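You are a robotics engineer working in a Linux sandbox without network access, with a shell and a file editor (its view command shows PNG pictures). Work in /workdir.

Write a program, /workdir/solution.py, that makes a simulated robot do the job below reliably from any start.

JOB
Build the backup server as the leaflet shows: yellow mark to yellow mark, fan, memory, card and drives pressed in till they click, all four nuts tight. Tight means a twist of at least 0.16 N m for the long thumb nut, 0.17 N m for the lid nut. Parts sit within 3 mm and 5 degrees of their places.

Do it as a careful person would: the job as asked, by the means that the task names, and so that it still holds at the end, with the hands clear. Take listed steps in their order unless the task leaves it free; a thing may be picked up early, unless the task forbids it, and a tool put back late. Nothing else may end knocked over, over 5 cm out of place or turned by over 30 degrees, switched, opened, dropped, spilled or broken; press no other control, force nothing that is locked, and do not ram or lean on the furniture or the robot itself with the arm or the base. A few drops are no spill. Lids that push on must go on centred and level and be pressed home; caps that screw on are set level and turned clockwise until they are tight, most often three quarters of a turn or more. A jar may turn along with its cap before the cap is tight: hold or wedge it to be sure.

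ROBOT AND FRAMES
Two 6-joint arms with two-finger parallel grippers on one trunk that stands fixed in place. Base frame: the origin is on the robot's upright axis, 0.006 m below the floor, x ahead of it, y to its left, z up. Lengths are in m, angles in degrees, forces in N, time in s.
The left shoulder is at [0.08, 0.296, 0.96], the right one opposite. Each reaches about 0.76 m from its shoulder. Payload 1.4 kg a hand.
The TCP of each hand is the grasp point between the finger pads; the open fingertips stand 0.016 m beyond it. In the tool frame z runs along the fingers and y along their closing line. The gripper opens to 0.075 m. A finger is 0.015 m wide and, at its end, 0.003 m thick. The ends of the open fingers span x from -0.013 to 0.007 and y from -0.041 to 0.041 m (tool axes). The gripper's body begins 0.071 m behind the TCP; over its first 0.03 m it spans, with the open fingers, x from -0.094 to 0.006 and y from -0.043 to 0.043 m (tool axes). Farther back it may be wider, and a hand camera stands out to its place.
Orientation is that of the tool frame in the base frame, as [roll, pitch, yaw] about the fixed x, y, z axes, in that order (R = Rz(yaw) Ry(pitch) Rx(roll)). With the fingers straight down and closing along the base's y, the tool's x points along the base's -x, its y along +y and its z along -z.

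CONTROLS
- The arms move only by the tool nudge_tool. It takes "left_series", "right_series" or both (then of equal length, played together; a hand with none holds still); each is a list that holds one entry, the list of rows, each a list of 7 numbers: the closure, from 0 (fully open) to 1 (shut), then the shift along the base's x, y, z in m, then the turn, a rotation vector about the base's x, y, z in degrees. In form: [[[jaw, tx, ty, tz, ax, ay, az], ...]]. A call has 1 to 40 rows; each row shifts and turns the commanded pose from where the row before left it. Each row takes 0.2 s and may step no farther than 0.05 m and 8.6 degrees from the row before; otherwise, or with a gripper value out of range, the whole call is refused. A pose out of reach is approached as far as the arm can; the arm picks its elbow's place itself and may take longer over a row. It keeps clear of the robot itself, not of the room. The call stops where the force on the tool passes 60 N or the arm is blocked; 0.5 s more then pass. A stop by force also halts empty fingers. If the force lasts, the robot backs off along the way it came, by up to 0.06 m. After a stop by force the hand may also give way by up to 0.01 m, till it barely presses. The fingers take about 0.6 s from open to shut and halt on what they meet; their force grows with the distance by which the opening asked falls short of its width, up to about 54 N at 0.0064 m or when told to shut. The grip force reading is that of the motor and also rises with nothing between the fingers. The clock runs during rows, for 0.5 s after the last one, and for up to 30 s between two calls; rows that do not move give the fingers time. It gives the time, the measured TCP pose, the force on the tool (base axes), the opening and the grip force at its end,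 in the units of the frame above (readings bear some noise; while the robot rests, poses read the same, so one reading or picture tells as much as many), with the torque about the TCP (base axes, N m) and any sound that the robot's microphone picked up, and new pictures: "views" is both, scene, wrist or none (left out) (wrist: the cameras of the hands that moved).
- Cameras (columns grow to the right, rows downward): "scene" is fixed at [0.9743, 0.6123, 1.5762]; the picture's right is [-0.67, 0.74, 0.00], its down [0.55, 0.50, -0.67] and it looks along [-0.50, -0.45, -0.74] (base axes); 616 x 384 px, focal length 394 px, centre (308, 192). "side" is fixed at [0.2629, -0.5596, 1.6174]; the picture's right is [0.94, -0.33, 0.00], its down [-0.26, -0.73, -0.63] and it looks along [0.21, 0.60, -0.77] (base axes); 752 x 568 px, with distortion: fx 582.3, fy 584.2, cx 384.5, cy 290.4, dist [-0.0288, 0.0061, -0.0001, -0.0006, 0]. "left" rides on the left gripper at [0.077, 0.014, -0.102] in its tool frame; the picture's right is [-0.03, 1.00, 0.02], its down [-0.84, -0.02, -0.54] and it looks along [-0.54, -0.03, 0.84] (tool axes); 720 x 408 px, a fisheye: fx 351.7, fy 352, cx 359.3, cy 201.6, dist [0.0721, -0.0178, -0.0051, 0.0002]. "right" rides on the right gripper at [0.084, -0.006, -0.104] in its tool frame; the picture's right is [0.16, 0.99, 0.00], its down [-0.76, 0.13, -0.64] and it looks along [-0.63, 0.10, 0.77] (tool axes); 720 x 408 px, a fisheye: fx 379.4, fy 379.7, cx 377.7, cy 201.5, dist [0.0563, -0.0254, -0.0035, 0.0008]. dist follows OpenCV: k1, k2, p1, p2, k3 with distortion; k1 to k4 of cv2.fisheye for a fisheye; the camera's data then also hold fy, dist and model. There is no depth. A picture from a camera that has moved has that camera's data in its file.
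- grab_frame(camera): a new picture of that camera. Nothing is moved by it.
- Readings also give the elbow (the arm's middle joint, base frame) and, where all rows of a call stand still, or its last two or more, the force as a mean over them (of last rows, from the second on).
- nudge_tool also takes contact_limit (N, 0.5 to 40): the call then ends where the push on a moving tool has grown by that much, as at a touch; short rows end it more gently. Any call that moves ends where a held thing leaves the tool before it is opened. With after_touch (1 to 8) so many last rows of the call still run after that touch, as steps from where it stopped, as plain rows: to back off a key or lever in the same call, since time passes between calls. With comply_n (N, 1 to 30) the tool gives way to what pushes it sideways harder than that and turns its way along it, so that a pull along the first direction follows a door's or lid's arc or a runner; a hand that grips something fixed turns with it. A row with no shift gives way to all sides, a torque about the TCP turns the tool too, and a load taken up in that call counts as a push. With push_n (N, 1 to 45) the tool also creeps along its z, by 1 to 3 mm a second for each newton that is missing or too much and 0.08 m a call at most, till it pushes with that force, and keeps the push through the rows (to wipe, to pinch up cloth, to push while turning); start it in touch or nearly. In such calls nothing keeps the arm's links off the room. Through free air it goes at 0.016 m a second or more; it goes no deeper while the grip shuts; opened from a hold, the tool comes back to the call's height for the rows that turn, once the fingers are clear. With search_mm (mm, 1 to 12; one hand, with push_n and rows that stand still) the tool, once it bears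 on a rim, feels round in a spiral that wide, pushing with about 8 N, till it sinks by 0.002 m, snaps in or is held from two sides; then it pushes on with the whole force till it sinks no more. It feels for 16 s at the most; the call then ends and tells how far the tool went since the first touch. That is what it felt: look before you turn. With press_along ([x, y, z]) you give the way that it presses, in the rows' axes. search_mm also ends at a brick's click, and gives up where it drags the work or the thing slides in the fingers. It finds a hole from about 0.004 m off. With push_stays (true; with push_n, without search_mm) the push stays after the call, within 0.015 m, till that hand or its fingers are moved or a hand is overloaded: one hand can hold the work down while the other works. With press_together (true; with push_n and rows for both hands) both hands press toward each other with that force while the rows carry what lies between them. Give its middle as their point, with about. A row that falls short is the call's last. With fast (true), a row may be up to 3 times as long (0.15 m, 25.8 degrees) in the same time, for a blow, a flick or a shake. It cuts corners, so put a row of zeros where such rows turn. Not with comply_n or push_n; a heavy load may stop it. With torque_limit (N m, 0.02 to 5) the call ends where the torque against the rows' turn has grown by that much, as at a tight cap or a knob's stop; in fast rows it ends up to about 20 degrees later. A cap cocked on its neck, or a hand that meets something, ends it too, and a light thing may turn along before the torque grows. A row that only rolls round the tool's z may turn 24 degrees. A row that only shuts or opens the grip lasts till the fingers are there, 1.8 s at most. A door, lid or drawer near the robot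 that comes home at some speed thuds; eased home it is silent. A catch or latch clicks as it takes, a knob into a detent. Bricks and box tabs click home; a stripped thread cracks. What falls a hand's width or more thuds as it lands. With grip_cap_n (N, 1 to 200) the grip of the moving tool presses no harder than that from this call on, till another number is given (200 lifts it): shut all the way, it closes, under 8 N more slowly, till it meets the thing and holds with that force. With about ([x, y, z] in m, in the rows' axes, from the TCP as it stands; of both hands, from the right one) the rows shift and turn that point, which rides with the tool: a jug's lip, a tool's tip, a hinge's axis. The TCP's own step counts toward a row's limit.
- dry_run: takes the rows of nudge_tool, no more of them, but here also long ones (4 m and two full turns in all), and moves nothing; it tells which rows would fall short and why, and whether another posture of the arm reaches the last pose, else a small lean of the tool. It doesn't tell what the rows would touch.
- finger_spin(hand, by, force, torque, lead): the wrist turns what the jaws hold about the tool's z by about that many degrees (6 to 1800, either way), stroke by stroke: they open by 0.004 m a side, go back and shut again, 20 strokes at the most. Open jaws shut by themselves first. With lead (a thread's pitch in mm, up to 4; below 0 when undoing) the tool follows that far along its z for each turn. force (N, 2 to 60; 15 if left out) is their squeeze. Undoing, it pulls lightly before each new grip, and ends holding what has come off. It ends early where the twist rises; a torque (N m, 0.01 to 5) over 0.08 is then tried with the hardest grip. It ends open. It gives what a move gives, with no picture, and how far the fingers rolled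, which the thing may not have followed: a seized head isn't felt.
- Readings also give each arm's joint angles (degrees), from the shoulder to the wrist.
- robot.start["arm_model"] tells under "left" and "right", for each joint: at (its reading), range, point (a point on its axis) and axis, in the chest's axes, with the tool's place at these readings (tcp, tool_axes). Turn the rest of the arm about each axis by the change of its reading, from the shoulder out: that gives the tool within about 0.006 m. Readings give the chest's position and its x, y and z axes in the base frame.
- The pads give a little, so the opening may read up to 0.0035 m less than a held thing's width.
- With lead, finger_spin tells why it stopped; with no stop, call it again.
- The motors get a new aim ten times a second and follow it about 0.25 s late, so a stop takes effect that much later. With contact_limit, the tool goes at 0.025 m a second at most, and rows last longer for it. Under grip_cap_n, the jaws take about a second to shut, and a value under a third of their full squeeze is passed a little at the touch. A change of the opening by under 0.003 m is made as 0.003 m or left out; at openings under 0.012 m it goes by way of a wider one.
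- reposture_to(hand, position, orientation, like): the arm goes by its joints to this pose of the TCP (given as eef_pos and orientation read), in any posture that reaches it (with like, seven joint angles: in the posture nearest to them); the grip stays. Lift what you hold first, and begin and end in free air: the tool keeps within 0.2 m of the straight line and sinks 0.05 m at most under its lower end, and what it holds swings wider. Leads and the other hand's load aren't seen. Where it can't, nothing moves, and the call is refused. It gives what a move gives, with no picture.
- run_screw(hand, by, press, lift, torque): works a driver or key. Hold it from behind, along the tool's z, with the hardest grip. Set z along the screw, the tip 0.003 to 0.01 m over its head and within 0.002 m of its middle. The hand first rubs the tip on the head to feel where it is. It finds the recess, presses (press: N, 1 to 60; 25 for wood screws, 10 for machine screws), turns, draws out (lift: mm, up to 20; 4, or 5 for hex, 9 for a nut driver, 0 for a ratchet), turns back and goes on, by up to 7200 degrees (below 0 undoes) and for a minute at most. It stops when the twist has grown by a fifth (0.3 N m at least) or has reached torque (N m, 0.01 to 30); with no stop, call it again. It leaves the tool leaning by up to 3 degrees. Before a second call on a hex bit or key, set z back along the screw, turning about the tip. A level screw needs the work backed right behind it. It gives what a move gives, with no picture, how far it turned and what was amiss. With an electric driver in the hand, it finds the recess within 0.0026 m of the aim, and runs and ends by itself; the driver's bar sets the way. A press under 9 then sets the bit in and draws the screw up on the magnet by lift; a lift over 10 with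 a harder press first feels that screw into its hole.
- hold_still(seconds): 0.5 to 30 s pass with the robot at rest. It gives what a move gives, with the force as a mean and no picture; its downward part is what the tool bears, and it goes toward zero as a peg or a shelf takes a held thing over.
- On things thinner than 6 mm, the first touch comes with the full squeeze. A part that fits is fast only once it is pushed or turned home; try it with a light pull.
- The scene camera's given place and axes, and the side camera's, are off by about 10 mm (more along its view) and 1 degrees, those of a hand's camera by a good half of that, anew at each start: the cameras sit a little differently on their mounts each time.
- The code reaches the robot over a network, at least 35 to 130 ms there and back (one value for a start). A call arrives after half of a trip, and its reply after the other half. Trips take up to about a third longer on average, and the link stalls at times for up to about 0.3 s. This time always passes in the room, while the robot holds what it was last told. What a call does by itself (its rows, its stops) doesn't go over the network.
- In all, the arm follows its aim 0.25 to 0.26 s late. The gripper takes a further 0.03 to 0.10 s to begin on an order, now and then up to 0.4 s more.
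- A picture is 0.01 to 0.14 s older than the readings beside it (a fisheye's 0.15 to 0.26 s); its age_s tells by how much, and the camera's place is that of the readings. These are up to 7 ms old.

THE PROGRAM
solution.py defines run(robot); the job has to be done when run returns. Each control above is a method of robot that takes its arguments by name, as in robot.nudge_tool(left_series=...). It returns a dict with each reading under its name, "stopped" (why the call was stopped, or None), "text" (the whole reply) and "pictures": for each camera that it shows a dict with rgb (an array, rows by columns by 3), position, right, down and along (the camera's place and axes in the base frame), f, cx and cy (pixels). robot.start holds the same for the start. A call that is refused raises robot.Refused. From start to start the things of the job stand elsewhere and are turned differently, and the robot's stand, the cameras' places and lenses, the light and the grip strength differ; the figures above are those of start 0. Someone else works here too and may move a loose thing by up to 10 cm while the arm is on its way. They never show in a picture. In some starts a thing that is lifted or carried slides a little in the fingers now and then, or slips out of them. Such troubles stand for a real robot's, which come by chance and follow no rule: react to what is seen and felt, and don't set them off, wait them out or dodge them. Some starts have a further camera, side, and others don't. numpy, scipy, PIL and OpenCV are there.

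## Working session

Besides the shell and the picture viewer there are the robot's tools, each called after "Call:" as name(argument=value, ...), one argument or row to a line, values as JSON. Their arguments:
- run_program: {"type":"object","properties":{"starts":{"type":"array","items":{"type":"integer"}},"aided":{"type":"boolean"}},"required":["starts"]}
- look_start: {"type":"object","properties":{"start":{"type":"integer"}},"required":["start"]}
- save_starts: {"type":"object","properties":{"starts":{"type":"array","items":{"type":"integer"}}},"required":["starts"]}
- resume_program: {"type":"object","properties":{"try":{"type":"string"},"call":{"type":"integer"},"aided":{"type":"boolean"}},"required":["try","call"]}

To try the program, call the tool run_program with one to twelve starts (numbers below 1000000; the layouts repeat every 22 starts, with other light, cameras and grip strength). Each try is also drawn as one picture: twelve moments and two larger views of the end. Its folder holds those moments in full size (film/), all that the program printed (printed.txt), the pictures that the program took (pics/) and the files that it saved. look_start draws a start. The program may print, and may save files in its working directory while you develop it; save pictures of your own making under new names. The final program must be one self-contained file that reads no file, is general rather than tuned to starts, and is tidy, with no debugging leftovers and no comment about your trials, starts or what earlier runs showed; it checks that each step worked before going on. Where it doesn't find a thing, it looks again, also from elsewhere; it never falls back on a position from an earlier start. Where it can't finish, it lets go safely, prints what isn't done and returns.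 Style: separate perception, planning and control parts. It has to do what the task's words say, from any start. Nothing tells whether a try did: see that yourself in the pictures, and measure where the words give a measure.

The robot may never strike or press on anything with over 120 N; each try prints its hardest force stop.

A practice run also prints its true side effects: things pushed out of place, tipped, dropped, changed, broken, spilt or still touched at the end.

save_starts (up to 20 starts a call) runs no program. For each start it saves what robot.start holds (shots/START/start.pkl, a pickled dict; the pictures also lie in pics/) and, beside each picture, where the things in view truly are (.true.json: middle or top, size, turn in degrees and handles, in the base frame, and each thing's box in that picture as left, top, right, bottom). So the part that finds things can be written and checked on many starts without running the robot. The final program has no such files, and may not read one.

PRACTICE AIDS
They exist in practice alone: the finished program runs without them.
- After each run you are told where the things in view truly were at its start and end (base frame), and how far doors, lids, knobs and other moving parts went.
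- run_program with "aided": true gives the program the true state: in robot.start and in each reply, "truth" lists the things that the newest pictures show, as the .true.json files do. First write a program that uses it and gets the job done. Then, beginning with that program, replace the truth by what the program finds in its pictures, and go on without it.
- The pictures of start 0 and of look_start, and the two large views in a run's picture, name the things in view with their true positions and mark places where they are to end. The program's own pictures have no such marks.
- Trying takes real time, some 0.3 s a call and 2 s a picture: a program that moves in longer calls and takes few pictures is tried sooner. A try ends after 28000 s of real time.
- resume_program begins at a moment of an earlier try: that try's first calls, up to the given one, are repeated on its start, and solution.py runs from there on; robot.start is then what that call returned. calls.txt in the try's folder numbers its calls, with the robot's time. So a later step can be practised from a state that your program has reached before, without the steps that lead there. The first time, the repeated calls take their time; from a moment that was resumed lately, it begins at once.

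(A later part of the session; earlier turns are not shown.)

View /workdir/v/a.png

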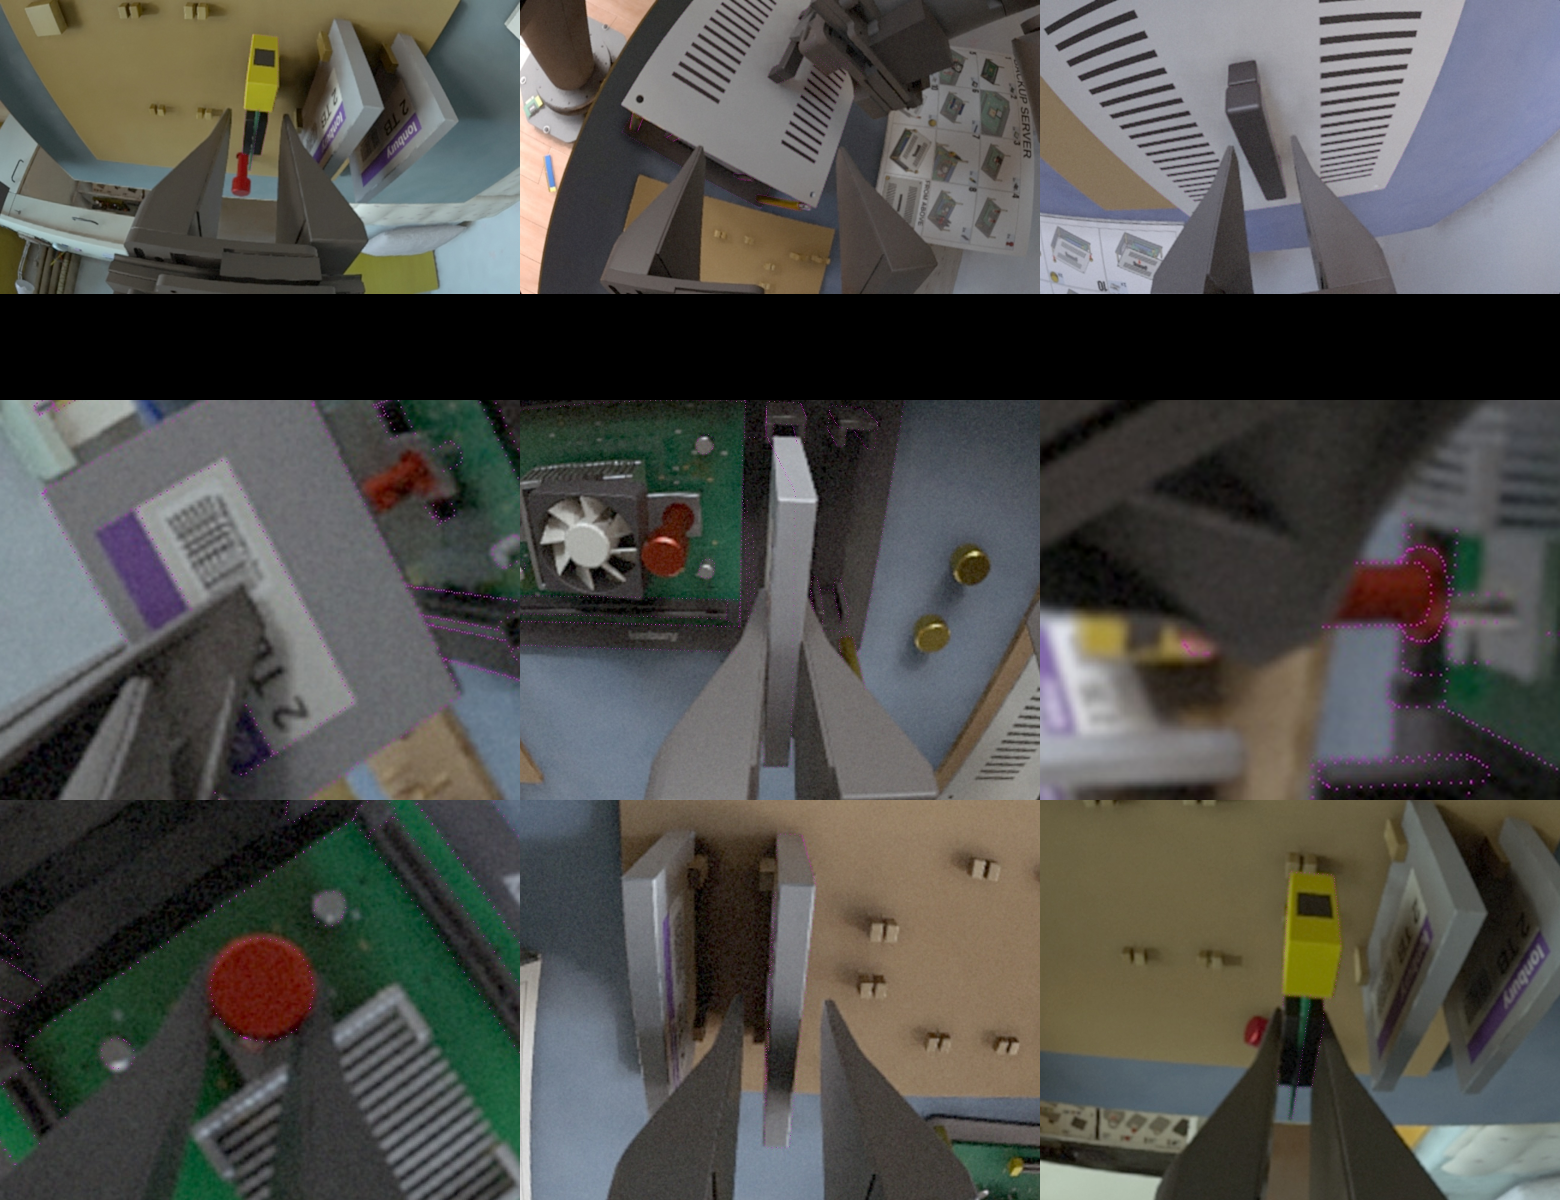

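```bash
cd /workdir; wc -l src/*.py dev/*.py dev/*.sh; cat src/a_geometry.py src/b_models.py
```

```text
   227 src/a_geometry.py
   135 src/b_models.py
   192 src/c_view.py
   248 src/d_belief.py
   115 src/e_scene.py
   197 src/h_paths.py
   110 src/i_grasps.py
    78 src/j_frame.py
   109 src/k_rig.py
   125 src/m_hands.py
   121 src/n_fitting.py
    51 src/o_nuts.py
    32 dev/aid.py
    95 dev/ba.py
    51 dev/ba2.py
    15 dev/ba_frame.py
    22 dev/ba_parts.py
    31 dev/boot.py
    20 dev/d.py
     9 dev/e2.py
    18 dev/env.py
    31 dev/fit_finger.py
    24 dev/fit_finger2.py
    41 dev/fit_frame.py
    25 dev/fit_lid.py
    42 dev/fit_parts.py
    24 dev/fit_parts2.py
    14 dev/fr.py
    58 dev/harness.py
    27 dev/kin.py
     5 dev/l.py
    13 dev/lg.py
    49 dev/logs.py
    15 dev/mv.py
    17 dev/pl.py
    15 dev/sect.py
    16 dev/sh.py
    35 dev/t1.py
     5 dev/t2.py
    18 dev/t3.py
    14 dev/t4.py
     3 dev/t5.py
    14 dev/t6.py
    17 dev/top.py
     7 dev/tr.py
   144 dev/x1.py
    37 dev/x2.py
   167 dev/x3.py
    27 dev/x4.py
    68 dev/x5.py
    71 dev/xbase.py
    11 dev/zoom.py
     2 dev/mon.sh
     3 dev/sec.sh
  3060 total
"""Builds the backup server with two arms, guided by the hand cameras."""

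import itertools
import re
from collections import namedtuple
from contextlib import suppress
from functools import cached_property, lru_cache

import cv2
import numpy as np
from scipy.spatial import ConvexHull

# =============================================================================
# Geometry: poses are 4 x 4 matrices, lengths are in m, angles in degrees
# =============================================================================

MM = 0.001
X, Y, Z = np.eye(3)


def shift(x=0.0, y=0.0, z=0.0):
    pose = np.eye(4)
    pose[:3, 3] = x, y, z
    return pose


def turn(axis, degrees):
    """The turn about a unit axis by an angle, or by each of many."""
    x, y, z = axis
    skew = np.array([(0, -z, y, 0), (z, 0, -x, 0), (-y, x, 0, 0), (0, 0, 0, 0)])
    angles = np.radians(np.asarray(degrees, float)[..., None, None])
    return np.eye(4) + np.sin(angles) * skew + (1 - np.cos(angles)) * (skew @ skew)


inverse = np.linalg.inv


def carry(pose, points):
    """The points, given in the axes of a pose (or of each of many), in the outer ones."""
    origin = pose[:3, 3] if pose.ndim == 2 else pose[..., None, :3, 3]
    return np.asarray(points) @ pose[..., :3, :3].swapaxes(-1, -2) + origin


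def stepped(pose, step):
    """The pose shifted and turned about its own origin by a 6-vector (m, rad; outer axes)."""
    result = pose.copy()
    result[:3, :3] = cv2.Rodrigues(np.array(step[3:6], float))[0] @ pose[:3, :3]
    result[:3, 3] += step[:3]
    return result


def step_between(start, end):
    """The 6-vector that `stepped` needs to get from one pose to the other."""
    m = end[:3, :3] @ start[:3, :3].T
    spin = 0.5 * np.array([m[2, 1] - m[1, 2], m[0, 2] - m[2, 0], m[1, 0] - m[0, 1]])
    if np.trace(m) < 2.99999:
        spin = cv2.Rodrigues(m)[0][:, 0]
    return np.concatenate([end[:3, 3] - start[:3, 3], spin])


def steps_through(poses):
    return np.array([step_between(a, b) for a, b in zip(poses, poses[1:])])


def between(start, end, count):
    """So many poses in even steps from one pose (left out) to the other."""
    step = step_between(start, end)
    return np.array([stepped(start, step * (k + 1) / count) for k in range(count)])


def turned_about(pose, point, axis, degrees):
    return shift(*point) @ turn(axis, degrees) @ shift(*-np.asarray(point)) @ pose


def norm(vectors):
    return np.sqrt(np.square(vectors).sum(-1))


def unit(vectors):
    return vectors / (norm(vectors)[..., None] + 1e-12)


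def heading(vector):
    return np.degrees(np.arctan2(vector[1], vector[0]))


def angle_between(a, b):
    return np.degrees(np.arccos(np.clip(unit(a) @ unit(b), -1, 1)))


def wrapped(degrees):
    return (degrees + 180.0) % 360.0 - 180.0


def lever(offsets):
    """Matrices (3 x 6) that give the shift of points at these offsets from the origin of a step."""
    x, y, z = np.moveaxis(offsets, -1, 0)
    result = np.zeros(x.shape + (3, 6))
    result[..., :3] = np.eye(3)
    for row, column, value in (0, 4, z), (0, 5, -y), (1, 3, -z), (1, 5, x), (2, 3, y), (2, 4, -x):
        result[..., row, column] = value
    return result


def step_axes(pose):
    """The matrix that turns a step from the pose's axes into the outer ones."""
    return np.kron(np.eye(2), pose[:3, :3])


def doubt(millimetres, degrees):
    """The covariance of a step with these deviations, each given once or per axis."""
    return np.diag(np.square(np.r_[np.ones(3) * millimetres * MM, np.radians(np.ones(3) * degrees)]))


def pairs(*choices):
    return itertools.product(*choices)


def thinned(points, cell):
    return points[np.unique(np.floor(points / cell), axis=0, return_index=True)[1]]


SIDES = (1, -1)


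class Solid:
    """A convex body of one colour, given by its corners in mm. A plain one shows no edges."""

    def __init__(self, corners, colour, plain=False, rounding=0.0):
        self.corners = np.array(corners, float) * MM
        self.colour = colour
        self.rounding = rounding * MM
        hull = ConvexHull(self.corners)
        self.planes = hull.equations[np.unique(hull.equations.round(7), axis=0, return_index=True)[1]]
        self.edges = []
        for face, others in enumerate([] if plain else hull.neighbors):
            for opposite, other in enumerate(others):
                normals = hull.equations[[face, other], :3]
                if face < other and normals[0] @ normals[1] < 0.99999:
                    self.edges.append((self.corners[np.delete(hull.simplices[face], opposite)], normals))


def box(xs, ys, zs, colour, plain=False):
    """A box between the given bounds; a single number stands for that far to both sides."""
    bounds = [(-b, b) if np.isscalar(b) else b for b in (xs, ys, zs)]
    return Solid(list(pairs(*bounds)), colour, plain)


def prism(outline, zs, colour, rounding=0.0):
    return Solid([(x, y, z) for z in zs for x, y in outline], colour, rounding=rounding)


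def cylinder(x, y, radius, zs, colour):
    angles = np.linspace(0, 2 * np.pi, 24 if radius > 5 else 12, endpoint=False)
    return prism(list(zip(x + radius * np.cos(angles), y + radius * np.sin(angles))), zs, colour, radius)


class Model:
    """A rigid set of solids, with points strung along its edges."""

    def __init__(self, solids, spacing=2.0):
        self.corners = np.vstack([s.corners for s in solids])
        self.corners = self.corners[ConvexHull(self.corners).vertices]
        self.low = np.array([s.corners.min(0) for s in solids], np.float32)
        self.high = np.array([s.corners.max(0) for s in solids], np.float32)
        self.rounding = np.array([s.rounding for s in solids], np.float32)
        self.bulky = np.flatnonzero((self.high - self.low).min(1) > 0.5 * MM)
        self.middle = (self.low.min(0) + self.high.max(0)) / 2
        self.radius = norm(self.corners - self.middle).max()
        self.colours = np.array([s.colour for s in solids])
        most = max(len(s.planes) for s in solids)
        self.planes = np.array([np.resize(s.planes, (most, 4)) for s in solids], np.float32)
        rows = []
        for index, solid in enumerate(solids):
            for (a, b), normals in solid.edges:
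                count = int(norm(b - a) / (spacing * MM) + 0.8)
                rows += [(a + (b - a) * (k + 0.5) / count, unit(b - a), normals, index) for k in range(count)]
        order = np.random.default_rng(0).permutation(len(rows))
        self.points, self.tangents, self.normals, self.owners = (np.array(column)[order] for column in zip(*rows))

    def cast(self, origin, rays):
        """How far each ray runs to the first solid it meets (inf: none), and which that is."""
        depth, which = np.full(len(rays), np.inf), np.zeros(len(rays), int)
        origin, rays = origin.astype(np.float32), rays.astype(np.float32)
        slowness = 1 / (rays + np.float32(1e-12))
        enter, leave = np.float32(0), np.float32(np.inf)
        for axis in range(3):
            a = slowness[:, axis, None] * (self.low[:, axis] - origin[axis])
            b = slowness[:, axis, None] * (self.high[:, axis] - origin[axis])
            enter, leave = np.maximum(enter, np.minimum(a, b)), np.minimum(leave, np.maximum(a, b))
        ray, solid = np.nonzero(enter <= leave)
        closing = np.einsum('npk,nk->np', self.planes[solid, :, :3], rays[ray]) + np.float32(1e-12)
        reach = -(self.planes[:, :, :3] @ origin + self.planes[:, :, 3])[solid] / closing
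        enter = np.where(closing < 0, reach, 0).max(1)
        hits = np.flatnonzero((enter > 0) & (enter <= np.where(closing > 0, reach, np.inf).min(1)))
        hits = hits[np.argsort(-enter[hits])]
        depth[ray[hits]], which[ray[hits]] = enter[hits], solid[hits]
        return depth, which

    def distance(self, points, within):
        """How far points lie outside the solids' rounded boxes (below 0: inside), where that is near."""
        order = np.argsort(points[:, 2])
        points = np.asfortranarray(points[order], np.float32)
        result = np.full(len(points), within, np.float32)
        near = ((self.low < points.max(0) + within) & (self.high > points.min(0) - within)).all(1)
        for index in self.bulky[near[self.bulky]]:
            low, high, rounding = self.low[index], self.high[index], self.rounding[index]
            lower = slice(np.searchsorted(points[:, 2], high[2] + np.float32(within)))
            x, y, z = np.maximum(low - points[lower], points[lower] - high).T
            x, y = x + rounding, y + rounding
            flat = np.where((x > 0) & (y > 0), np.hypot(x, y), np.maximum(x, y)) - rounding
            apart = np.where((flat > 0) & (z > 0), np.hypot(flat, z), np.maximum(flat, z))
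            result[lower] = np.minimum(result[lower], apart)
        result[order] = result.copy()
        return result

    @cached_property
    def skin(self):
        """Points spread over the surface, the outermost corners among them."""
        cell = min(12 * MM, self.radius / 4)
        points = [self.points]
        for index in self.bulky[self.rounding[self.bulky] == 0]:
            spans = zip(self.low[index], self.high[index])
            points.append(list(pairs(*(np.linspace(a, b, int((b - a) / cell) + 2) for a, b in spans))))
        points = np.vstack(points)
        points = points[self.distance(points, cell) > -0.5 * MM]
        return np.vstack([self.corners[::1 + len(self.corners) // 32], thinned(points, cell)])


# =============================================================================
# The things of the job: their shapes in mm at the nominal size, and their seats
# =============================================================================

BLACK, GREEN, YELLOW, GOLD, BRASS, STEEL, WHITE, RED, BLUE, PURPLE, GREY, FINGER, WOOD, TABLE, ROOM = range(15)
PALETTE = np.array([
    (30, 30, 32), (15, 75, 40), (170, 150, 25), (130, 105, 35), (100, 75, 20),
    (130, 130, 135), (165, 165, 160), (115, 15, 10), (15, 35, 90), (70, 45, 130),
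    (95, 100, 110), (70, 70, 72), (110, 80, 45), (60, 80, 100), (80, 80, 80)], np.float32)

# A place where two fingers can hold a thing: its middle and the width there (mm), the closing line,
# how far the fingertips may reach past the middle (mm, best first), and how much worse than others it is.
Pinch = namedtuple('Pinch', 'middle width line bites cost', defaults=[0.0])


class Kind:
    """A sort of thing: its shape, the turns about z that leave it the same, and where it can be held."""

    def __init__(self, name, solids, twins=(0,), pinches=(), spacing=2.0):
        self.name = name
        self.model = Model(solids, spacing)
        self.twins = np.array([turn(Z, angle) for angle in twins])
        self.round = len(twins) > 4
        self.pinches = [Pinch(*pinch) for pinch in pinches]


def corner_mark(x, y, legs, z):
    return prism([(x, y), (x + legs, y), (x, y + legs)], (z, z + 0.1), YELLOW)


def frame_solids():
    solids = [box(130, 98, (2, 7), BLACK), box((-114, 54), 75, (7, 11.4), BLACK), box((-114, 54), 75, (11.4, 12), GREEN),
              corner_mark(-56, -36, 14.2, 12), box((-42.35, 2.35), 22.35, (12, 18), BLACK),
              box((-36, -4), 16, (18, 18.1), GOLD), box((-107.1, -98.9), 20.3, (12, 19.1), BLACK)]
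    for a in SIDES:
        solids += [box((-42.35, 2.35), (a * 19.3, a * 22.35), (18, 19.5), BLACK),
                   box((-20 + a * 19.3, -20 + a * 22.35), 19.3, (18, 19.5), BLACK),
                   cylinder(-20 + a * 44, 0, 4, (12, 22), STEEL), cylinder(-20 + a * 44, 0, 2.5, (22, 37.2), STEEL),
                   box((-86.8, 46.8), (a * 55.9, a * 64.1), (12, 19.1), BLACK),
                   box((-107, -99), (a * 20.3, a * 27.3), (12, 22.1), BLACK if a > 0 else YELLOW)]
    for a, b in pairs(SIDES, SIDES):
        solids += [cylinder(-20 + a * 56, b * 34, 3.9, (12, 19.9), STEEL),
                   box((-20 + a * 66.8, -20 + a * 73.7), (b * 56, b * 64), (12, 22.1), BLACK if a > 0 else YELLOW),
                   cylinder(a * 120, b * 88, 4.9, (7, 96), BRASS),
                   cylinder(a * 120, b * 88, 2.45, (96, 109.6 if a == b else 103), STEEL)]
    for x, a in pairs((72, 102), SIDES):
        solids.append(box((x - 8, x + 8), (a * 50.5, a * 54), (7, 42), BLACK))
        solids += [box((x + b * 5.1, x + b * 8), (a * 42.2, a * 50.5), (7, 42), BLACK) for b in SIDES]
    return solids


def sink_solids():
    solids = [box(28, 28, (1, 21), STEEL)]
    for a in SIDES:
        solids += [box((a * 28, a * 53.6), 10.9, (1, 4.2), STEEL), cylinder(a * 44, 0, 3, (4.2, 4.3), BLACK),
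                   box((a * 25.5, a * 28), 28, (21, 25), STEEL)]
        solids += [box((a * 15.3, a * 25.5), (b * 25.5, b * 28), (21, 25), STEEL) for b in SIDES]
    return solids


def lid_solids():
    solids = [box(130, 98, (0.9, 4), WHITE), box(45.3, 6.5, (17.8, 30), BLACK)]
    for a in SIDES:
        solids.append(box((a * 34.5, a * 45.3), 5.6, (4, 17.8), BLACK))
        solids += [box((x - 1.75, x + 1.75), (a * 33.2, a * 76.8), (4, 4.1), BLACK) for x in range(-90, 91, 10)]
    return solids


def parts_board_solids():
    solids = [box(120, 150, (0, 8), WOOD), box((-95, -73), (-117, -95), (8, 16), WOOD, plain=True)]
    racks = (-40, 45, 1.2, 6), (0, 45, 1.2, 6), (40, 12, 1.3, 8), (82, 35, 5.4, 20), (124, 35, 5.4, 20)
    for (y, span, gap, height), a, b in pairs(racks, SIDES, SIDES):
        x = -35 + a * span
        solids.append(box((x - 4, x + 4), (y + b * gap, y + b * (gap + 4.3)), (8, 8 + height), WOOD, plain=True))
    return solids


ANY_TURN = range(0, 360, 20)
FRAME = Kind('server frame', frame_solids(), spacing=2.5,
             pinches=[((a * 120, b * 88, 72), 10, turn(Z, yaw)[:3, 0], [10])
                      for a, b, yaw in pairs(SIDES, SIDES, range(0, 180, 30))])
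PARTS_BOARD = Kind('parts board', parts_board_solids(), spacing=4)
PROCESSOR = Kind('processor', [box(18.75, 18.75, (0.8, 2.6), GREEN), box(15, 15, (2.6, 4.3), GREEN),
                               box(15, 15, (4.3, 4.4), WHITE), corner_mark(-15, -15, 12.2, 4.4)],
                 pinches=[((0, 0, 2), 37.5, line, [3]) for line in (X, Y)], spacing=1.5)
SINK = Kind('heat sink', sink_solids(), (0, 180), [((0, 0, 14), 56, Y, [9, 5]), ((0, 0, 16), 56, X, [7], 1),
                                                   *(((a * 42, 0, 2), 22, Y, [1], 4) for a in SIDES)])
THUMB_NUT = Kind('long thumb nut', [cylinder(0, 0, 7.9, (0, 1.9), RED), cylinder(0, 0, 5.3, (1.9, 29), RED),
                                    cylinder(0, 0, 8.9, (29, 41.7), RED)],
                 ANY_TURN, [((0, 0, 35), 18, Y, [7]), ((0, 0, 13), 10.5, Y, [6], 0.5)], spacing=1.2)
FAN = Kind('processor fan', [box(24.9, 24.9, (0, 14.7), BLACK), cylinder(0, 0, 10.2, (14.7, 14.8), WHITE)],
           (0, 90, 180, 270), [((x, 0, 9), 50, Y, [5, 2], abs(x) / 8) for x in (0, -16, 16)], spacing=1.5)
MEMORY = Kind('memory module', [box(66.5, 0.75, (0, 9), GOLD), box((-52, 66.3), 3.15, (9, 33), BLUE),
                                box((-66.3, -52), 3.15, (9, 33), YELLOW)],
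              pinches=[((x, 0, 24), 6.5, Y, [11], abs(x) / 30) for x in (0, -48, 48)])
CARD = Kind('network card', [box(0.8, 20, (0, 10.5), GOLD), box(0.8, (-24, 40.1), (10.5, 55.1), GREEN),
                             box(6, (-12, 22), (26.4, 53), BLACK), box(6.9, (-40.1, -24), (16.1, 55), YELLOW)],
            pinches=[((0, 2, 44), 12, X, [11]), ((0, -33, 36), 14, X, [6], 1.5), ((0, -33, 35.5), 39, Z, [4], 2)],
            spacing=1.5)
DRIVE = Kind('backup drive', [box(4.75, 50.2, (0, 70), GREY), box(4.85, 35.2, (27.8, 53.3), WHITE),
                              box(4.85, 35.2, (53.3, 63.1), PURPLE)],
             (0, 180), [((0, y, 58), 9.5, X, [12, 4], abs(y) / 20) for y in (0, -36, 36)])
LID = Kind('server lid', lid_solids(), (0, 180), [((x, 0, 23), 13, Y, [11], abs(x) / 8) for x in (0, -36, 36)], spacing=4)
LID_NUT = Kind('lid nut', [cylinder(0, 0, 7.3, (0, 5), BRASS), cylinder(0, 0, 11, (5, 16.7), BRASS)],
               ANY_TURN, [((0, 0, 11), 22, Y, [6])], spacing=1.2)

# Where a part belongs in the frame (mm); how far above that it can first touch, and below which height it
# has surely entered; whether it clicks; and, where it goes into a slot, the way from its middle to its end.
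Seat = namedtuple('Seat', 'kind place depth entered clicks slot', defaults=[False, (0, 0, 0)])
SEATS = [Seat(PROCESSOR, (-20, 0, 18), 2.5, 5),
         Seat(SINK, (-20, 0, 22.4), 14.5, 10),
         *(Seat(THUMB_NUT, (-20 + a * 44, 0, 26.5), 11, 8.3) for a in SIDES),
         Seat(FAN, (-20, 0, 43.4), 4, 2.8, True),
         *(Seat(MEMORY, (-20, a * 60, 12), 10, 6, True, (66.5, 0, 0)) for a in SIDES),
         Seat(CARD, (-103, 0, 12), 10, 6, True, (0, 20, 0)),
         *(Seat(DRIVE, (x, 0, 12), 30, 24, True, (0, 50, 0)) for x in (72, 102)),
         Seat(LID, (0, 0, 96), 13, 3),
         *(Seat(LID_NUT, (a * 120, a * 88, 100), 9.6, 7.5) for a in SIDES)]


@lru_cache(maxsize=None)
def hand_model(side, opening):
    """The gripper in the tool's axes, at an opening in mm; the fingers alone show edges."""
    blade = [(5.9, -0.15, 16), (-4.7, -0.15, 16), (5.9, 2.75, 16), (-18.5, 0.35, 3.7),
             (-66.7, 2.8, -55.5), (7.7, 2.8, -55), (7.7, 14.1, -55)]
    rib = [(7.4, 1.7, -15.1), (7.4, 7.75, -15.1), (7.7, 23.5, -53.8), (7.8, 23.5, -61.7),
           (7.8, 3.6, -61.7), (-28.7, 3.6, -61.9), (-28.7, 23.5, -61.9)]
    solids = [Solid([(x, a * (y + opening / 2), z) for x, y, z in corners], FINGER)
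              for corners, a in pairs((blade, rib), SIDES)]
    rack = (side * (opening / 2 - 35), side * (opening / 2 + 23))
    return Model(solids + [box((-14, 8), rack, (-80, -62), FINGER, plain=True),
                           box((-94, 7), 43, (-101, -70), FINGER, plain=True),
                           box((-79, -9), 35, (-270, -101), FINGER, plain=True)])
```

```bash
cd /workdir; cat src/c_view.py src/d_belief.py
```

```text
# =============================================================================
# Perception: pictures, and models fitted to their edges
# =============================================================================

# Brightness, red against green and yellow against blue, from red, green and blue.
OPPONENT = np.array([(0.577, 0.577, 0.577), (1.4, -1.4, 0), (0.8, 0.8, -1.6)], np.float32)
FICKLE = np.isin(np.arange(len(PALETTE)), (STEEL, FINGER, ROOM))

Body = namedtuple('Body', 'model pose scale')
Outline = namedtuple('Outline', 'points pixels across colours share')
Fit = namedtuple('Fit', 'pose information score share count')


class View:
    """One picture of a hand camera, with its fisheye lens. Bodies are given in the camera's axes."""

    def __init__(self, picture):
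        self.rgb = picture['rgb']
        self.size = np.array(self.rgb.shape[1::-1])
        self.focal = np.array([picture['f'], picture.get('fy', picture['f'])])
        self.centre = np.array([picture['cx'], picture['cy']]) - 0.5
        self.angles = np.linspace(0, 1.45, 200)
        terms = sum(k * self.angles ** (2 * n + 2) for n, k in enumerate(picture['dist'][:4]))
        self.radii = np.maximum.accumulate(self.angles * (1 + terms))
        self.image = cv2.transform(cv2.GaussianBlur(self.rgb.astype(np.float32), (0, 0), 0.7), OPPONENT)

    def project(self, points):
        off = norm(points[..., :2]) + 1e-12
        radius = np.interp(np.arctan2(off, points[..., 2]), self.angles, self.radii)
        return self.centre + self.focal * points[..., :2] * (radius / off)[..., None]

    def rays(self, pixels):
        flat = (pixels - self.centre) / self.focal
        radius = norm(flat) + 1e-12
        angle = np.interp(radius, self.radii, self.angles)
        return np.concatenate([flat * (np.sin(angle) / radius)[..., None], np.cos(angle)[..., None]], -1)

    def inside(self, pixels, margin=2):
        framed = ((pixels > margin) & (pixels < self.size - 1 - margin)).all(-1)
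        return framed & (norm(pixels - self.centre) < 355 - margin)

    def flow(self, points, origin):
        """How the points' pixels move (2 x 6 each) with a step about the origin."""
        slopes = (self.project(points[:, None] + 1e-5 * np.eye(3)) - self.project(points)[:, None]) / 1e-5
        return slopes.swapaxes(1, 2) @ lever(points - origin)

    def grid(self, stride):
        columns, rows = np.meshgrid(*(np.arange(stride / 2 - 0.5, n, stride) for n in self.size))
        return np.stack([columns, rows], -1)

    def covered(self, bodies, stride=6):
        """A mask of the pixels that show the bodies or lie right beside them."""
        grid = self.grid(stride)
        hit = np.isfinite(cast(bodies, self.rays(grid.reshape(-1, 2)))[0]).reshape(grid.shape[:2])
        return cv2.resize(hit.astype(np.float32), tuple(self.size)) > 0.1


def sample(image, pixels, outside=None):
    """The image's values at pixels (rows by columns by 2), interpolated."""
    border = dict(borderMode=cv2.BORDER_REPLICATE) if outside is None else dict(borderValue=(outside,) * 4)
    return cv2.remap(image, pixels.astype(np.float32, copy=False), None, cv2.INTER_LINEAR, **border)


def cast(bodies, rays):
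    """Depth, colour, body and solid that each ray from the origin meets first."""
    depth, colour = np.full(len(rays), np.inf), np.full(len(rays), ROOM)
    owner, solid = np.full(len(rays), -1), np.zeros(len(rays), int)
    for index, (model, pose, scale) in enumerate(bodies):
        middle = carry(pose, model.middle * scale)
        near = np.flatnonzero(middle @ middle - np.maximum(rays @ middle, 0) ** 2 < (model.radius * scale) ** 2)
        if len(near):
            reach, which = model.cast(-pose[:3, 3] @ pose[:3, :3] / scale, rays[near] @ pose[:3, :3])
            first = reach * scale < depth[near]
            near, which = near[first], which[first]
            depth[near], colour[near], owner[near], solid[near] = reach[first] * scale, model.colours[which], index, which
    return depth, colour, owner, solid


def outline(view, body, others, most, offsets, margin=4):
    """Points on the body's visible edges, and the colours that belong at these pixel offsets across them."""
    model, pose, scale = body
    eye = -pose[:3, 3] @ pose[:3, :3] / scale
    facing = np.einsum('nfk,nk->nf', model.normals, eye - model.points) > 0
    chosen = np.flatnonzero(facing[:, 0] != facing[:, 1])
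    inside = view.inside(view.project(carry(pose, model.points[chosen] * scale)), margin)
    chosen = chosen[inside][:most]
    points = carry(pose, model.points[chosen] * scale)
    pixels = view.project(points)
    across = unit(view.project(points + 1e-4 * model.tangents[chosen] @ pose[:3, :3].T) - pixels)[:, ::-1] * (1, -1)
    steps = np.outer(offsets, (-1, 1))
    rays = view.rays(pixels + steps[:, :, None, None] * across)
    depth, colour, owner, solid = (a.reshape(rays.shape[:3]) for a in cast([body] + others, rays.reshape(-1, 3)))
    own = ((owner[0] == 0) & (solid[0] == model.owners[chosen])).any(0)
    hidden = (depth[0] < norm(points) - 8 * MM) & ((owner[0] != 0) | (solid[0] != model.owners[chosen]))
    shown = own & ~hidden.any(0) & (colour[0, 0] != colour[0, 1])
    share = inside.mean() * (1 - (hidden & (owner[0] != 0)).any(0).sum() / max(len(chosen), 1))
    return Outline(model.points[chosen][shown] * scale, pixels[shown], across[shown], colour[:, :, shown], share)


def expected_change(colours):
    """The direction in which the colour changes across edges, and where it can't be told."""
    change = (PALETTE[colours[1]] - PALETTE[colours[0]]) @ OPPONENT.T
    return unit(change), FICKLE[colours].any(0) | (norm(change) < 45)


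def likeness(image, pixels, reach, colours):
    """How much the image looks like the expected edges (0 to 1), for each row of trial pixels."""
    change = sample(image, pixels + reach, np.nan) - sample(image, pixels - reach, np.nan)
    direction, unknown = expected_change(colours)
    size = np.sqrt(np.einsum('tnk,tnk->tn', change, change))
    along = np.where(unknown, 0.85 * size, np.einsum('tnk,nk->tn', change, direction))
    agreement = np.nan_to_num(np.maximum(along / (size + 8), 0), nan=0.5)
    return np.square(agreement) @ balance(colours)


def balance(colours):
    """Weights for edge points, summing to 1, that let the rarer pairs of colours count for more."""
    pair = colours.min(0) * len(PALETTE) + colours.max(0)
    weights = (colours[0] != colours[1]) / np.sqrt(np.bincount(pair)[pair] + 0.05 * len(pair))
    return (weights / (weights.sum() + 1e-9)).astype(np.float32)


def rough_fit(view, body, others, hand, covariance):
    """The pose, within its doubt, at which the body's edges look best, found by narrowing random trials."""
    offsets = (1.5, 2.5, 4, 6.5, 10)
    edges = outline(view, body, others, 260, offsets, margin=-25)
    if len(edges.pixels) < 12:
        return body.pose
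    root = np.linalg.cholesky(covariance)
    flow = view.flow(carry(body.pose, edges.points), body.pose[:3, 3]).reshape(-1, 6) @ root
    spreads, modes = np.linalg.svd(flow / np.sqrt(len(edges.pixels)), full_matrices=False)[1:]
    if spreads[0] < 1.5:
        return body.pose
    flow = (modes @ flow.T).astype(np.float32)
    random = np.random.default_rng(0)
    best = np.zeros((1, 6))
    first = np.searchsorted(offsets[:-1], min(spreads[0] / 2, edges.pixels.std(0).max() / 2))
    for level in [*range(first, -1, -1), 0]:
        scatter = np.minimum(1.0, offsets[level] / spreads) if len(best) > 1 else 1.3
        count = int(np.clip(np.prod(1 + spreads / offsets[level]) * 25, 200, 3000)) if len(best) == 1 else 300
        trials = np.vstack([best, np.resize(best, (count, 6)) + scatter * random.standard_normal((count, 6))])
        pixels = edges.pixels.astype(np.float32) + (trials.astype(np.float32) @ flow).reshape(len(trials), -1, 2)
        reach = (offsets[level] * edges.across).astype(np.float32)
        scores = likeness(hand, pixels, reach, edges.colours[level]) - 0.002 * np.square(trials).sum(1)
        best = trials[np.argsort(-scores)[:15]]
    return stepped(body.pose, root @ (best[0] @ modes))


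def nearest_edges(view, edges, reach):
    """For each outline point the offset (px) of the likeliest edge across it, and whether there is one."""
    steps = np.arange(-reach - 2, reach + 3.0)
    lines = edges.pixels[:, None] + edges.across[:, None] * steps[:, None]
    along = 1.5 * edges.across[:, None, ::-1] * (1, -1)
    profiles = sum(sample(view.image, lines + k * along) for k in (-1, 0, 1)) / 3
    slopes = (profiles[:, 2:] - profiles[:, :-2]) / 2
    direction, unknown = expected_change(edges.colours[0])
    size = norm(slopes)
    before, here, after = size[:, :-2], size[:, 1:-1], size[:, 2:]
    fitting = unknown[:, None] | (np.einsum('nsk,nk->ns', slopes[:, 1:-1], direction) > 0.3 * here)
    merit = ((here >= after) & (here > before) & (here > 2.5) & fitting) * np.sqrt(here)
    best = np.arange(len(size)), (merit * np.exp(-np.square(steps[2:-2] / reach))).argmax(1)
    fraction = 0.5 * (before - after)[best] / ((before + after - 2 * here)[best] - 1e-9)
    lighter = slopes[:, 1:-1, 0][best] / (here[best] + 1e-9)
    return steps[2:-2][best[1]] + np.clip(fraction, -0.5, 0.5), merit[best] > 0, lighter


def fine_fit(view, body, others, expected, covariance):
    """Draws the body onto the nearest edges. A seventh unknown takes up the glow of light into dark."""
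    pose, glow = body.pose, 0.0
    prior = np.diag(np.full(7, 1 / 0.25 ** 2))
    prior[:6, :6] = inverse(covariance)
    for reach in 4, 2:
        edges = outline(view, body._replace(pose=pose), others, 500, (1.2, 2.5))
        clean = (edges.colours[0] == edges.colours[1]).all(0)
        if clean.sum() < 12:
            return Fit(pose, np.zeros((6, 6)), 0.0, 0.0, 0)
        edges = Outline(*(a[clean] for a in edges[:3]), edges.colours[:, :, clean], edges.share)
        offsets, found, lighter = nearest_edges(view, edges, reach)
        slopes = np.einsum('nk,nkj->nj', edges.across, view.flow(carry(pose, edges.points), pose[:3, 3]))
        slopes = np.c_[slopes, lighter]
        so_far, step = np.r_[step_between(expected, pose), 0], np.r_[np.zeros(6), glow]
        for tolerance in np.geomspace(reach * 0.6, 0.8, 6):
            misses = offsets - slopes @ step
            weights = found / np.square(1 + np.square(misses / tolerance)) * min(1, 80 / len(found)) / 0.45 ** 2
            information = slopes.T @ (slopes * weights[:, None])
            step += np.linalg.solve(information + prior, slopes.T @ (weights * misses) - prior @ (so_far + step))
        pose, glow = stepped(pose, step), step[6]
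    information = information[:6, :6] - np.outer(information[:6, 6], information[6, :6]) / (information + prior)[6, 6]
    score = (found & (abs(offsets - slopes @ step) < 1.1)) @ balance(edges.colours[0])
    return Fit(pose, information, float(score), edges.share, len(found))


# =============================================================================
# Perception: what is believed of the arms and the things, and how surely
# =============================================================================

class Belief:
    """An extended Kalman filter over unknowns that each take up their share of a step."""

    def __init__(self):
        self.covariance = np.zeros((0, 0))
        self.unknowns = []

    def __len__(self):
        return len(self.covariance)

    def add(self, unknown, covariance):
        slots = slice(len(self), len(self) + len(covariance))
        self.covariance = np.pad(self.covariance, (0, len(covariance)))
        self.covariance[slots, slots] = covariance
        self.unknowns.append(unknown)
        return slots

    def move(self, step):
        for unknown in self.unknowns:
            unknown.move(step[unknown.slots])

    def doubt(self, slopes):
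        return slopes @ self.covariance @ slopes.T

    def fuse(self, measure, information, rounds=1):
        """Takes in a measurement; `measure()` gives what is unexplained of it, and its slopes."""
        done = np.zeros(len(self))
        for _ in range(rounds):
            miss, slopes = measure()
            trust = information @ inverse(np.eye(len(miss)) + self.doubt(slopes) @ information)
            gain = self.covariance @ slopes.T @ trust
            step = gain @ (miss + slopes @ done)
            self.move(step - done)
            done = step
        self.covariance -= gain @ (slopes @ self.covariance)
        self.covariance = (self.covariance + self.covariance.T) / 2

    def restate(self, slots, slopes, covariance):
        """Makes the error in these slots the given mix of all errors, plus a new one."""
        self.covariance[slots] = slopes @ self.covariance
        self.covariance[:, slots] = self.covariance @ slopes.T
        self.covariance[slots, slots] += covariance


class Numbers:
    """Plain unknown numbers."""

    def __init__(self, belief, values, deviations):
        self.values = np.array(values, float)
        self.slots = belief.add(self, np.diag(np.square(deviations)))

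    def move(self, step):
        self.values = self.values + step


class Node:
    """An unknown pose that rides on its parent."""

    def __init__(self, belief, parent, local, covariance):
        self.belief, self.parent, self.local = belief, parent, local
        self.slots = belief.add(self, covariance)

    def move(self, step):
        self.local = stepped(self.local, step)

    @property
    def base(self):
        return self.parent.pose if self.parent else np.eye(4)

    @property
    def pose(self):
        return self.base @ self.local

    def slopes(self, point):
        """How a point riding on this node shifts and turns (base axes) with each unknown."""
        slopes = self.parent.slopes(point) if self.parent else np.zeros((6, len(self.belief)))
        slopes[:, self.slots] = np.vstack([lever(point - self.pose[:3, 3]), np.eye(6)[3:]]) @ step_axes(self.base)
        return slopes

    def ride_on(self, parent, covariance):
        """Goes over to another parent where it is, give or take the covariance (that parent's axes)."""
        pose = self.pose
        slopes = step_axes(parent.pose).T @ (self.slopes(pose[:3, 3]) - parent.slopes(pose[:3, 3]))
        self.belief.restate(self.slots, slopes, covariance)
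        self.parent, self.local = parent, inverse(parent.pose) @ pose

    def put(self, parent, pose, covariance):
        """Forgets what was known, and starts from this pose."""
        self.belief.restate(self.slots, np.zeros((6, len(self.belief))), covariance)
        self.parent, self.local = parent, inverse(parent.pose) @ pose

    def loosen(self, covariance):
        self.belief.covariance[self.slots, self.slots] += covariance


UPPER_ARM, FOREARM, WRIST = 0.264, float(np.hypot(0.245, 0.06)), 0.074
LINKS = (shift(), Z), (shift(0.02), Y), (shift(z=UPPER_ARM), Y), (shift(z=FOREARM), Y), (shift(z=WRIST), X), (shift(), Z)
FLANGE_TO_TOOL = np.array([0.044, 0, 0.1662])
JOINT_LOW = np.array([-100, -60, 8, -74, -88, -117.5])
JOINT_HIGH = np.array([100, 115, 150, 101.5, 88, 117.5])


class Linkage:
    """An arm's joints: the angles that the motors read, and by how much the true ones differ."""

    def __init__(self, belief, side):
        self.belief = belief
        self.root = np.array([0.06, 0.3 * side, 0.9599])
        self.offsets = Numbers(belief, np.zeros(6), [1.2, 1.5, 1.5, 2.5, 2.5, 2.5])
        self.sag = Numbers(belief, np.zeros(6), [0, 1.5, 1.5, 2, 2, 2])
        self.read(np.zeros(6))

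    def read(self, angles):
        self.angles = angles
        self.levers = self.weight_levers(angles)
        self.known = None, None

    def forward(self, angles):
        """The tool's pose at these angles (or at each row of them), and each joint's place and axis."""
        pose, joints = shift(*self.root), []
        for (link, axis), angle in zip(LINKS, angles.T):
            pose = pose @ link @ turn(axis, angle)
            joints.append((pose[..., :3, 3], pose[..., :3, :3] @ axis))
        return pose @ shift(*FLANGE_TO_TOOL), np.array(joints)

    def backward(self, poses):
        """The angles for a pose, or for each of many; the elbow's goes below 0 where it is out of reach."""
        axes = poses[..., :3, :3]
        x, y, z = np.moveaxis(poses[..., :3, 3] - axes @ FLANGE_TO_TOOL - self.root, -1, 0)
        swing = np.arctan2(y, x)
        outward = np.cos(swing) * axes[..., 0, 2] + np.sin(swing) * axes[..., 1, 2]
        sideways = np.cos(swing)[..., None] * axes[..., 1, :] - np.sin(swing)[..., None] * axes[..., 0, :]
        pitch = np.arctan2(outward, axes[..., 2, 2]) % (2 * np.pi)
        out, up = np.hypot(x, y) - 0.02 - WRIST * np.sin(pitch), z - WRIST * np.cos(pitch)
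        cosine = (out ** 2 + up ** 2 - UPPER_ARM ** 2 - FOREARM ** 2) / (2 * UPPER_ARM * FOREARM)
        elbow = np.arccos(np.clip(cosine, -1, 1))
        shoulder = np.arctan2(out, up) - np.arctan2(FOREARM * np.sin(elbow), UPPER_ARM + FOREARM * np.cos(elbow))
        return np.degrees(np.stack([swing, shoulder, elbow - np.maximum(cosine - 1, 0), pitch - shoulder - elbow,
                                    -np.arcsin(np.clip(sideways[..., 2], -1, 1)),
                                    np.arctan2(sideways[..., 0], sideways[..., 1])], -1))

    @staticmethod
    def weight_levers(angles):
        """The lever (m) of the hand's weight about each joint, less its usual one."""
        _, shoulder, elbow, wrist, lean, roll = np.moveaxis(np.radians(angles), -1, 0)
        hand = (WRIST + 0.08 * np.cos(lean)) * np.sin(shoulder + elbow + wrist)
        forearm = FOREARM * np.sin(shoulder + elbow) + 0.6 * hand
        whole = UPPER_ARM * np.sin(shoulder) + 0.7 * forearm
        return np.stack([0 * roll, whole - 0.35, forearm - 0.25, hand, -0.08 * np.sin(lean), 0 * roll], -1)

    def angles_for(self, poses):
        """The readings at which the tool truly has these poses."""
        angles = self.backward(poses) - self.offsets.values
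        return angles - self.sag.values * self.weight_levers(angles)

    def pose_at(self, angles):
        return self.forward(angles + self.offsets.values + self.sag.values * self.weight_levers(angles))[0]

    def chain(self):
        angles = self.angles + self.offsets.values + self.sag.values * self.levers
        if not np.array_equal(angles, self.known[0]):
            self.known = angles, self.forward(angles)
        return self.known[1]

    @property
    def pose(self):
        return self.chain()[0]

    def twists(self, point):
        """How a point riding on the tool shifts and turns for a degree of each joint."""
        places, axes = self.chain()[1].swapaxes(0, 1)
        return np.radians(np.c_[np.cross(axes, point - places), axes].T)

    def slopes(self, point):
        slopes = np.zeros((6, len(self.belief)))
        slopes[:, self.offsets.slots] = self.twists(point)
        slopes[:, self.sag.slots] = slopes[:, self.offsets.slots] * self.levers
        return slopes


def read_pose(reply, name):
    roll, pitch, yaw = reply[name + '_orientation']
    return shift(*reply[name + '_eef_pos']) @ turn(Z, yaw) @ turn(Y, pitch) @ turn(X, roll)


class Arm:
    """One arm: its linkage, the tool with its play, and the camera on it."""

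    PLAY = np.array([0.16, 0.07, 0.07, 0.12, 0.14, 0.14])

    def __init__(self, belief, name, start):
        self.belief, self.name = belief, name
        self.side = 1 if name == 'left' else -1
        self.linkage = Linkage(belief, self.side)
        self.tool = Node(belief, self.linkage, np.eye(4), doubt(0, 0))
        picture, camera = start['pictures'][name], np.eye(4)
        u, _, v = np.linalg.svd(np.array([picture['right'], picture['down'], picture['along']]).T)
        camera[:3, :3], camera[:3, 3] = u @ v, picture['position']
        mount = inverse(read_pose(start, name)) @ camera
        self.camera = Node(belief, self.tool, mount, step_axes(mount) @ doubt((4, 4, 8), 0.5) @ step_axes(mount).T)
        self.reading, self.load = np.eye(4), None
        self.read(start)

    def read(self, reply):
        """Takes new readings. The farther the arm has gone, the less is left known of its play."""
        reading = read_pose(reply, self.name)
        step = step_between(self.reading, reading)
        self.reading, self.opening = reading, reply[self.name + '_grip_width']
        self.force, self.torque = np.array(reply[self.name + '_ft_force']), np.array(reply[self.name + '_wrist_torque'])
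        self.linkage.read(self.linkage.backward(reading))
        travel = norm(step[:3]) + 0.15 * norm(step[3:])
        kept = np.exp(-travel / 0.06)
        twists = step_axes(self.linkage.pose).T @ self.linkage.twists(reading[:3, 3]) * self.PLAY
        fresh = (1 - kept ** 2) * (twists @ twists.T + doubt(0.4, 0)) + min(1, travel / MM) * doubt(0.25, 0.1)
        self.belief.restate(self.tool.slots, kept * np.eye(len(self.belief))[self.tool.slots], fresh)
        self.tool.local = stepped(np.eye(4), kept * step_between(np.eye(4), self.tool.local))

    def body(self):
        return Body(hand_model(self.side, round(self.opening / MM)), self.tool.pose, 1.0)


class Thing(Node):
    """A thing on the table, in a hand or in the server."""

    def __init__(self, belief, kind, size):
        super().__init__(belief, None, np.eye(4), doubt(0, 0))
        self.kind, self.size = kind, size

    @property
    def found(self):
        return self.parent is not None

    @property
    def scale(self):
        return self.size.values[0]

    @property
    def middle(self):
        return carry(self.pose, self.kind.model.middle * self.scale)

    def body(self):
        return Body(self.kind.model, self.pose, self.scale)
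```

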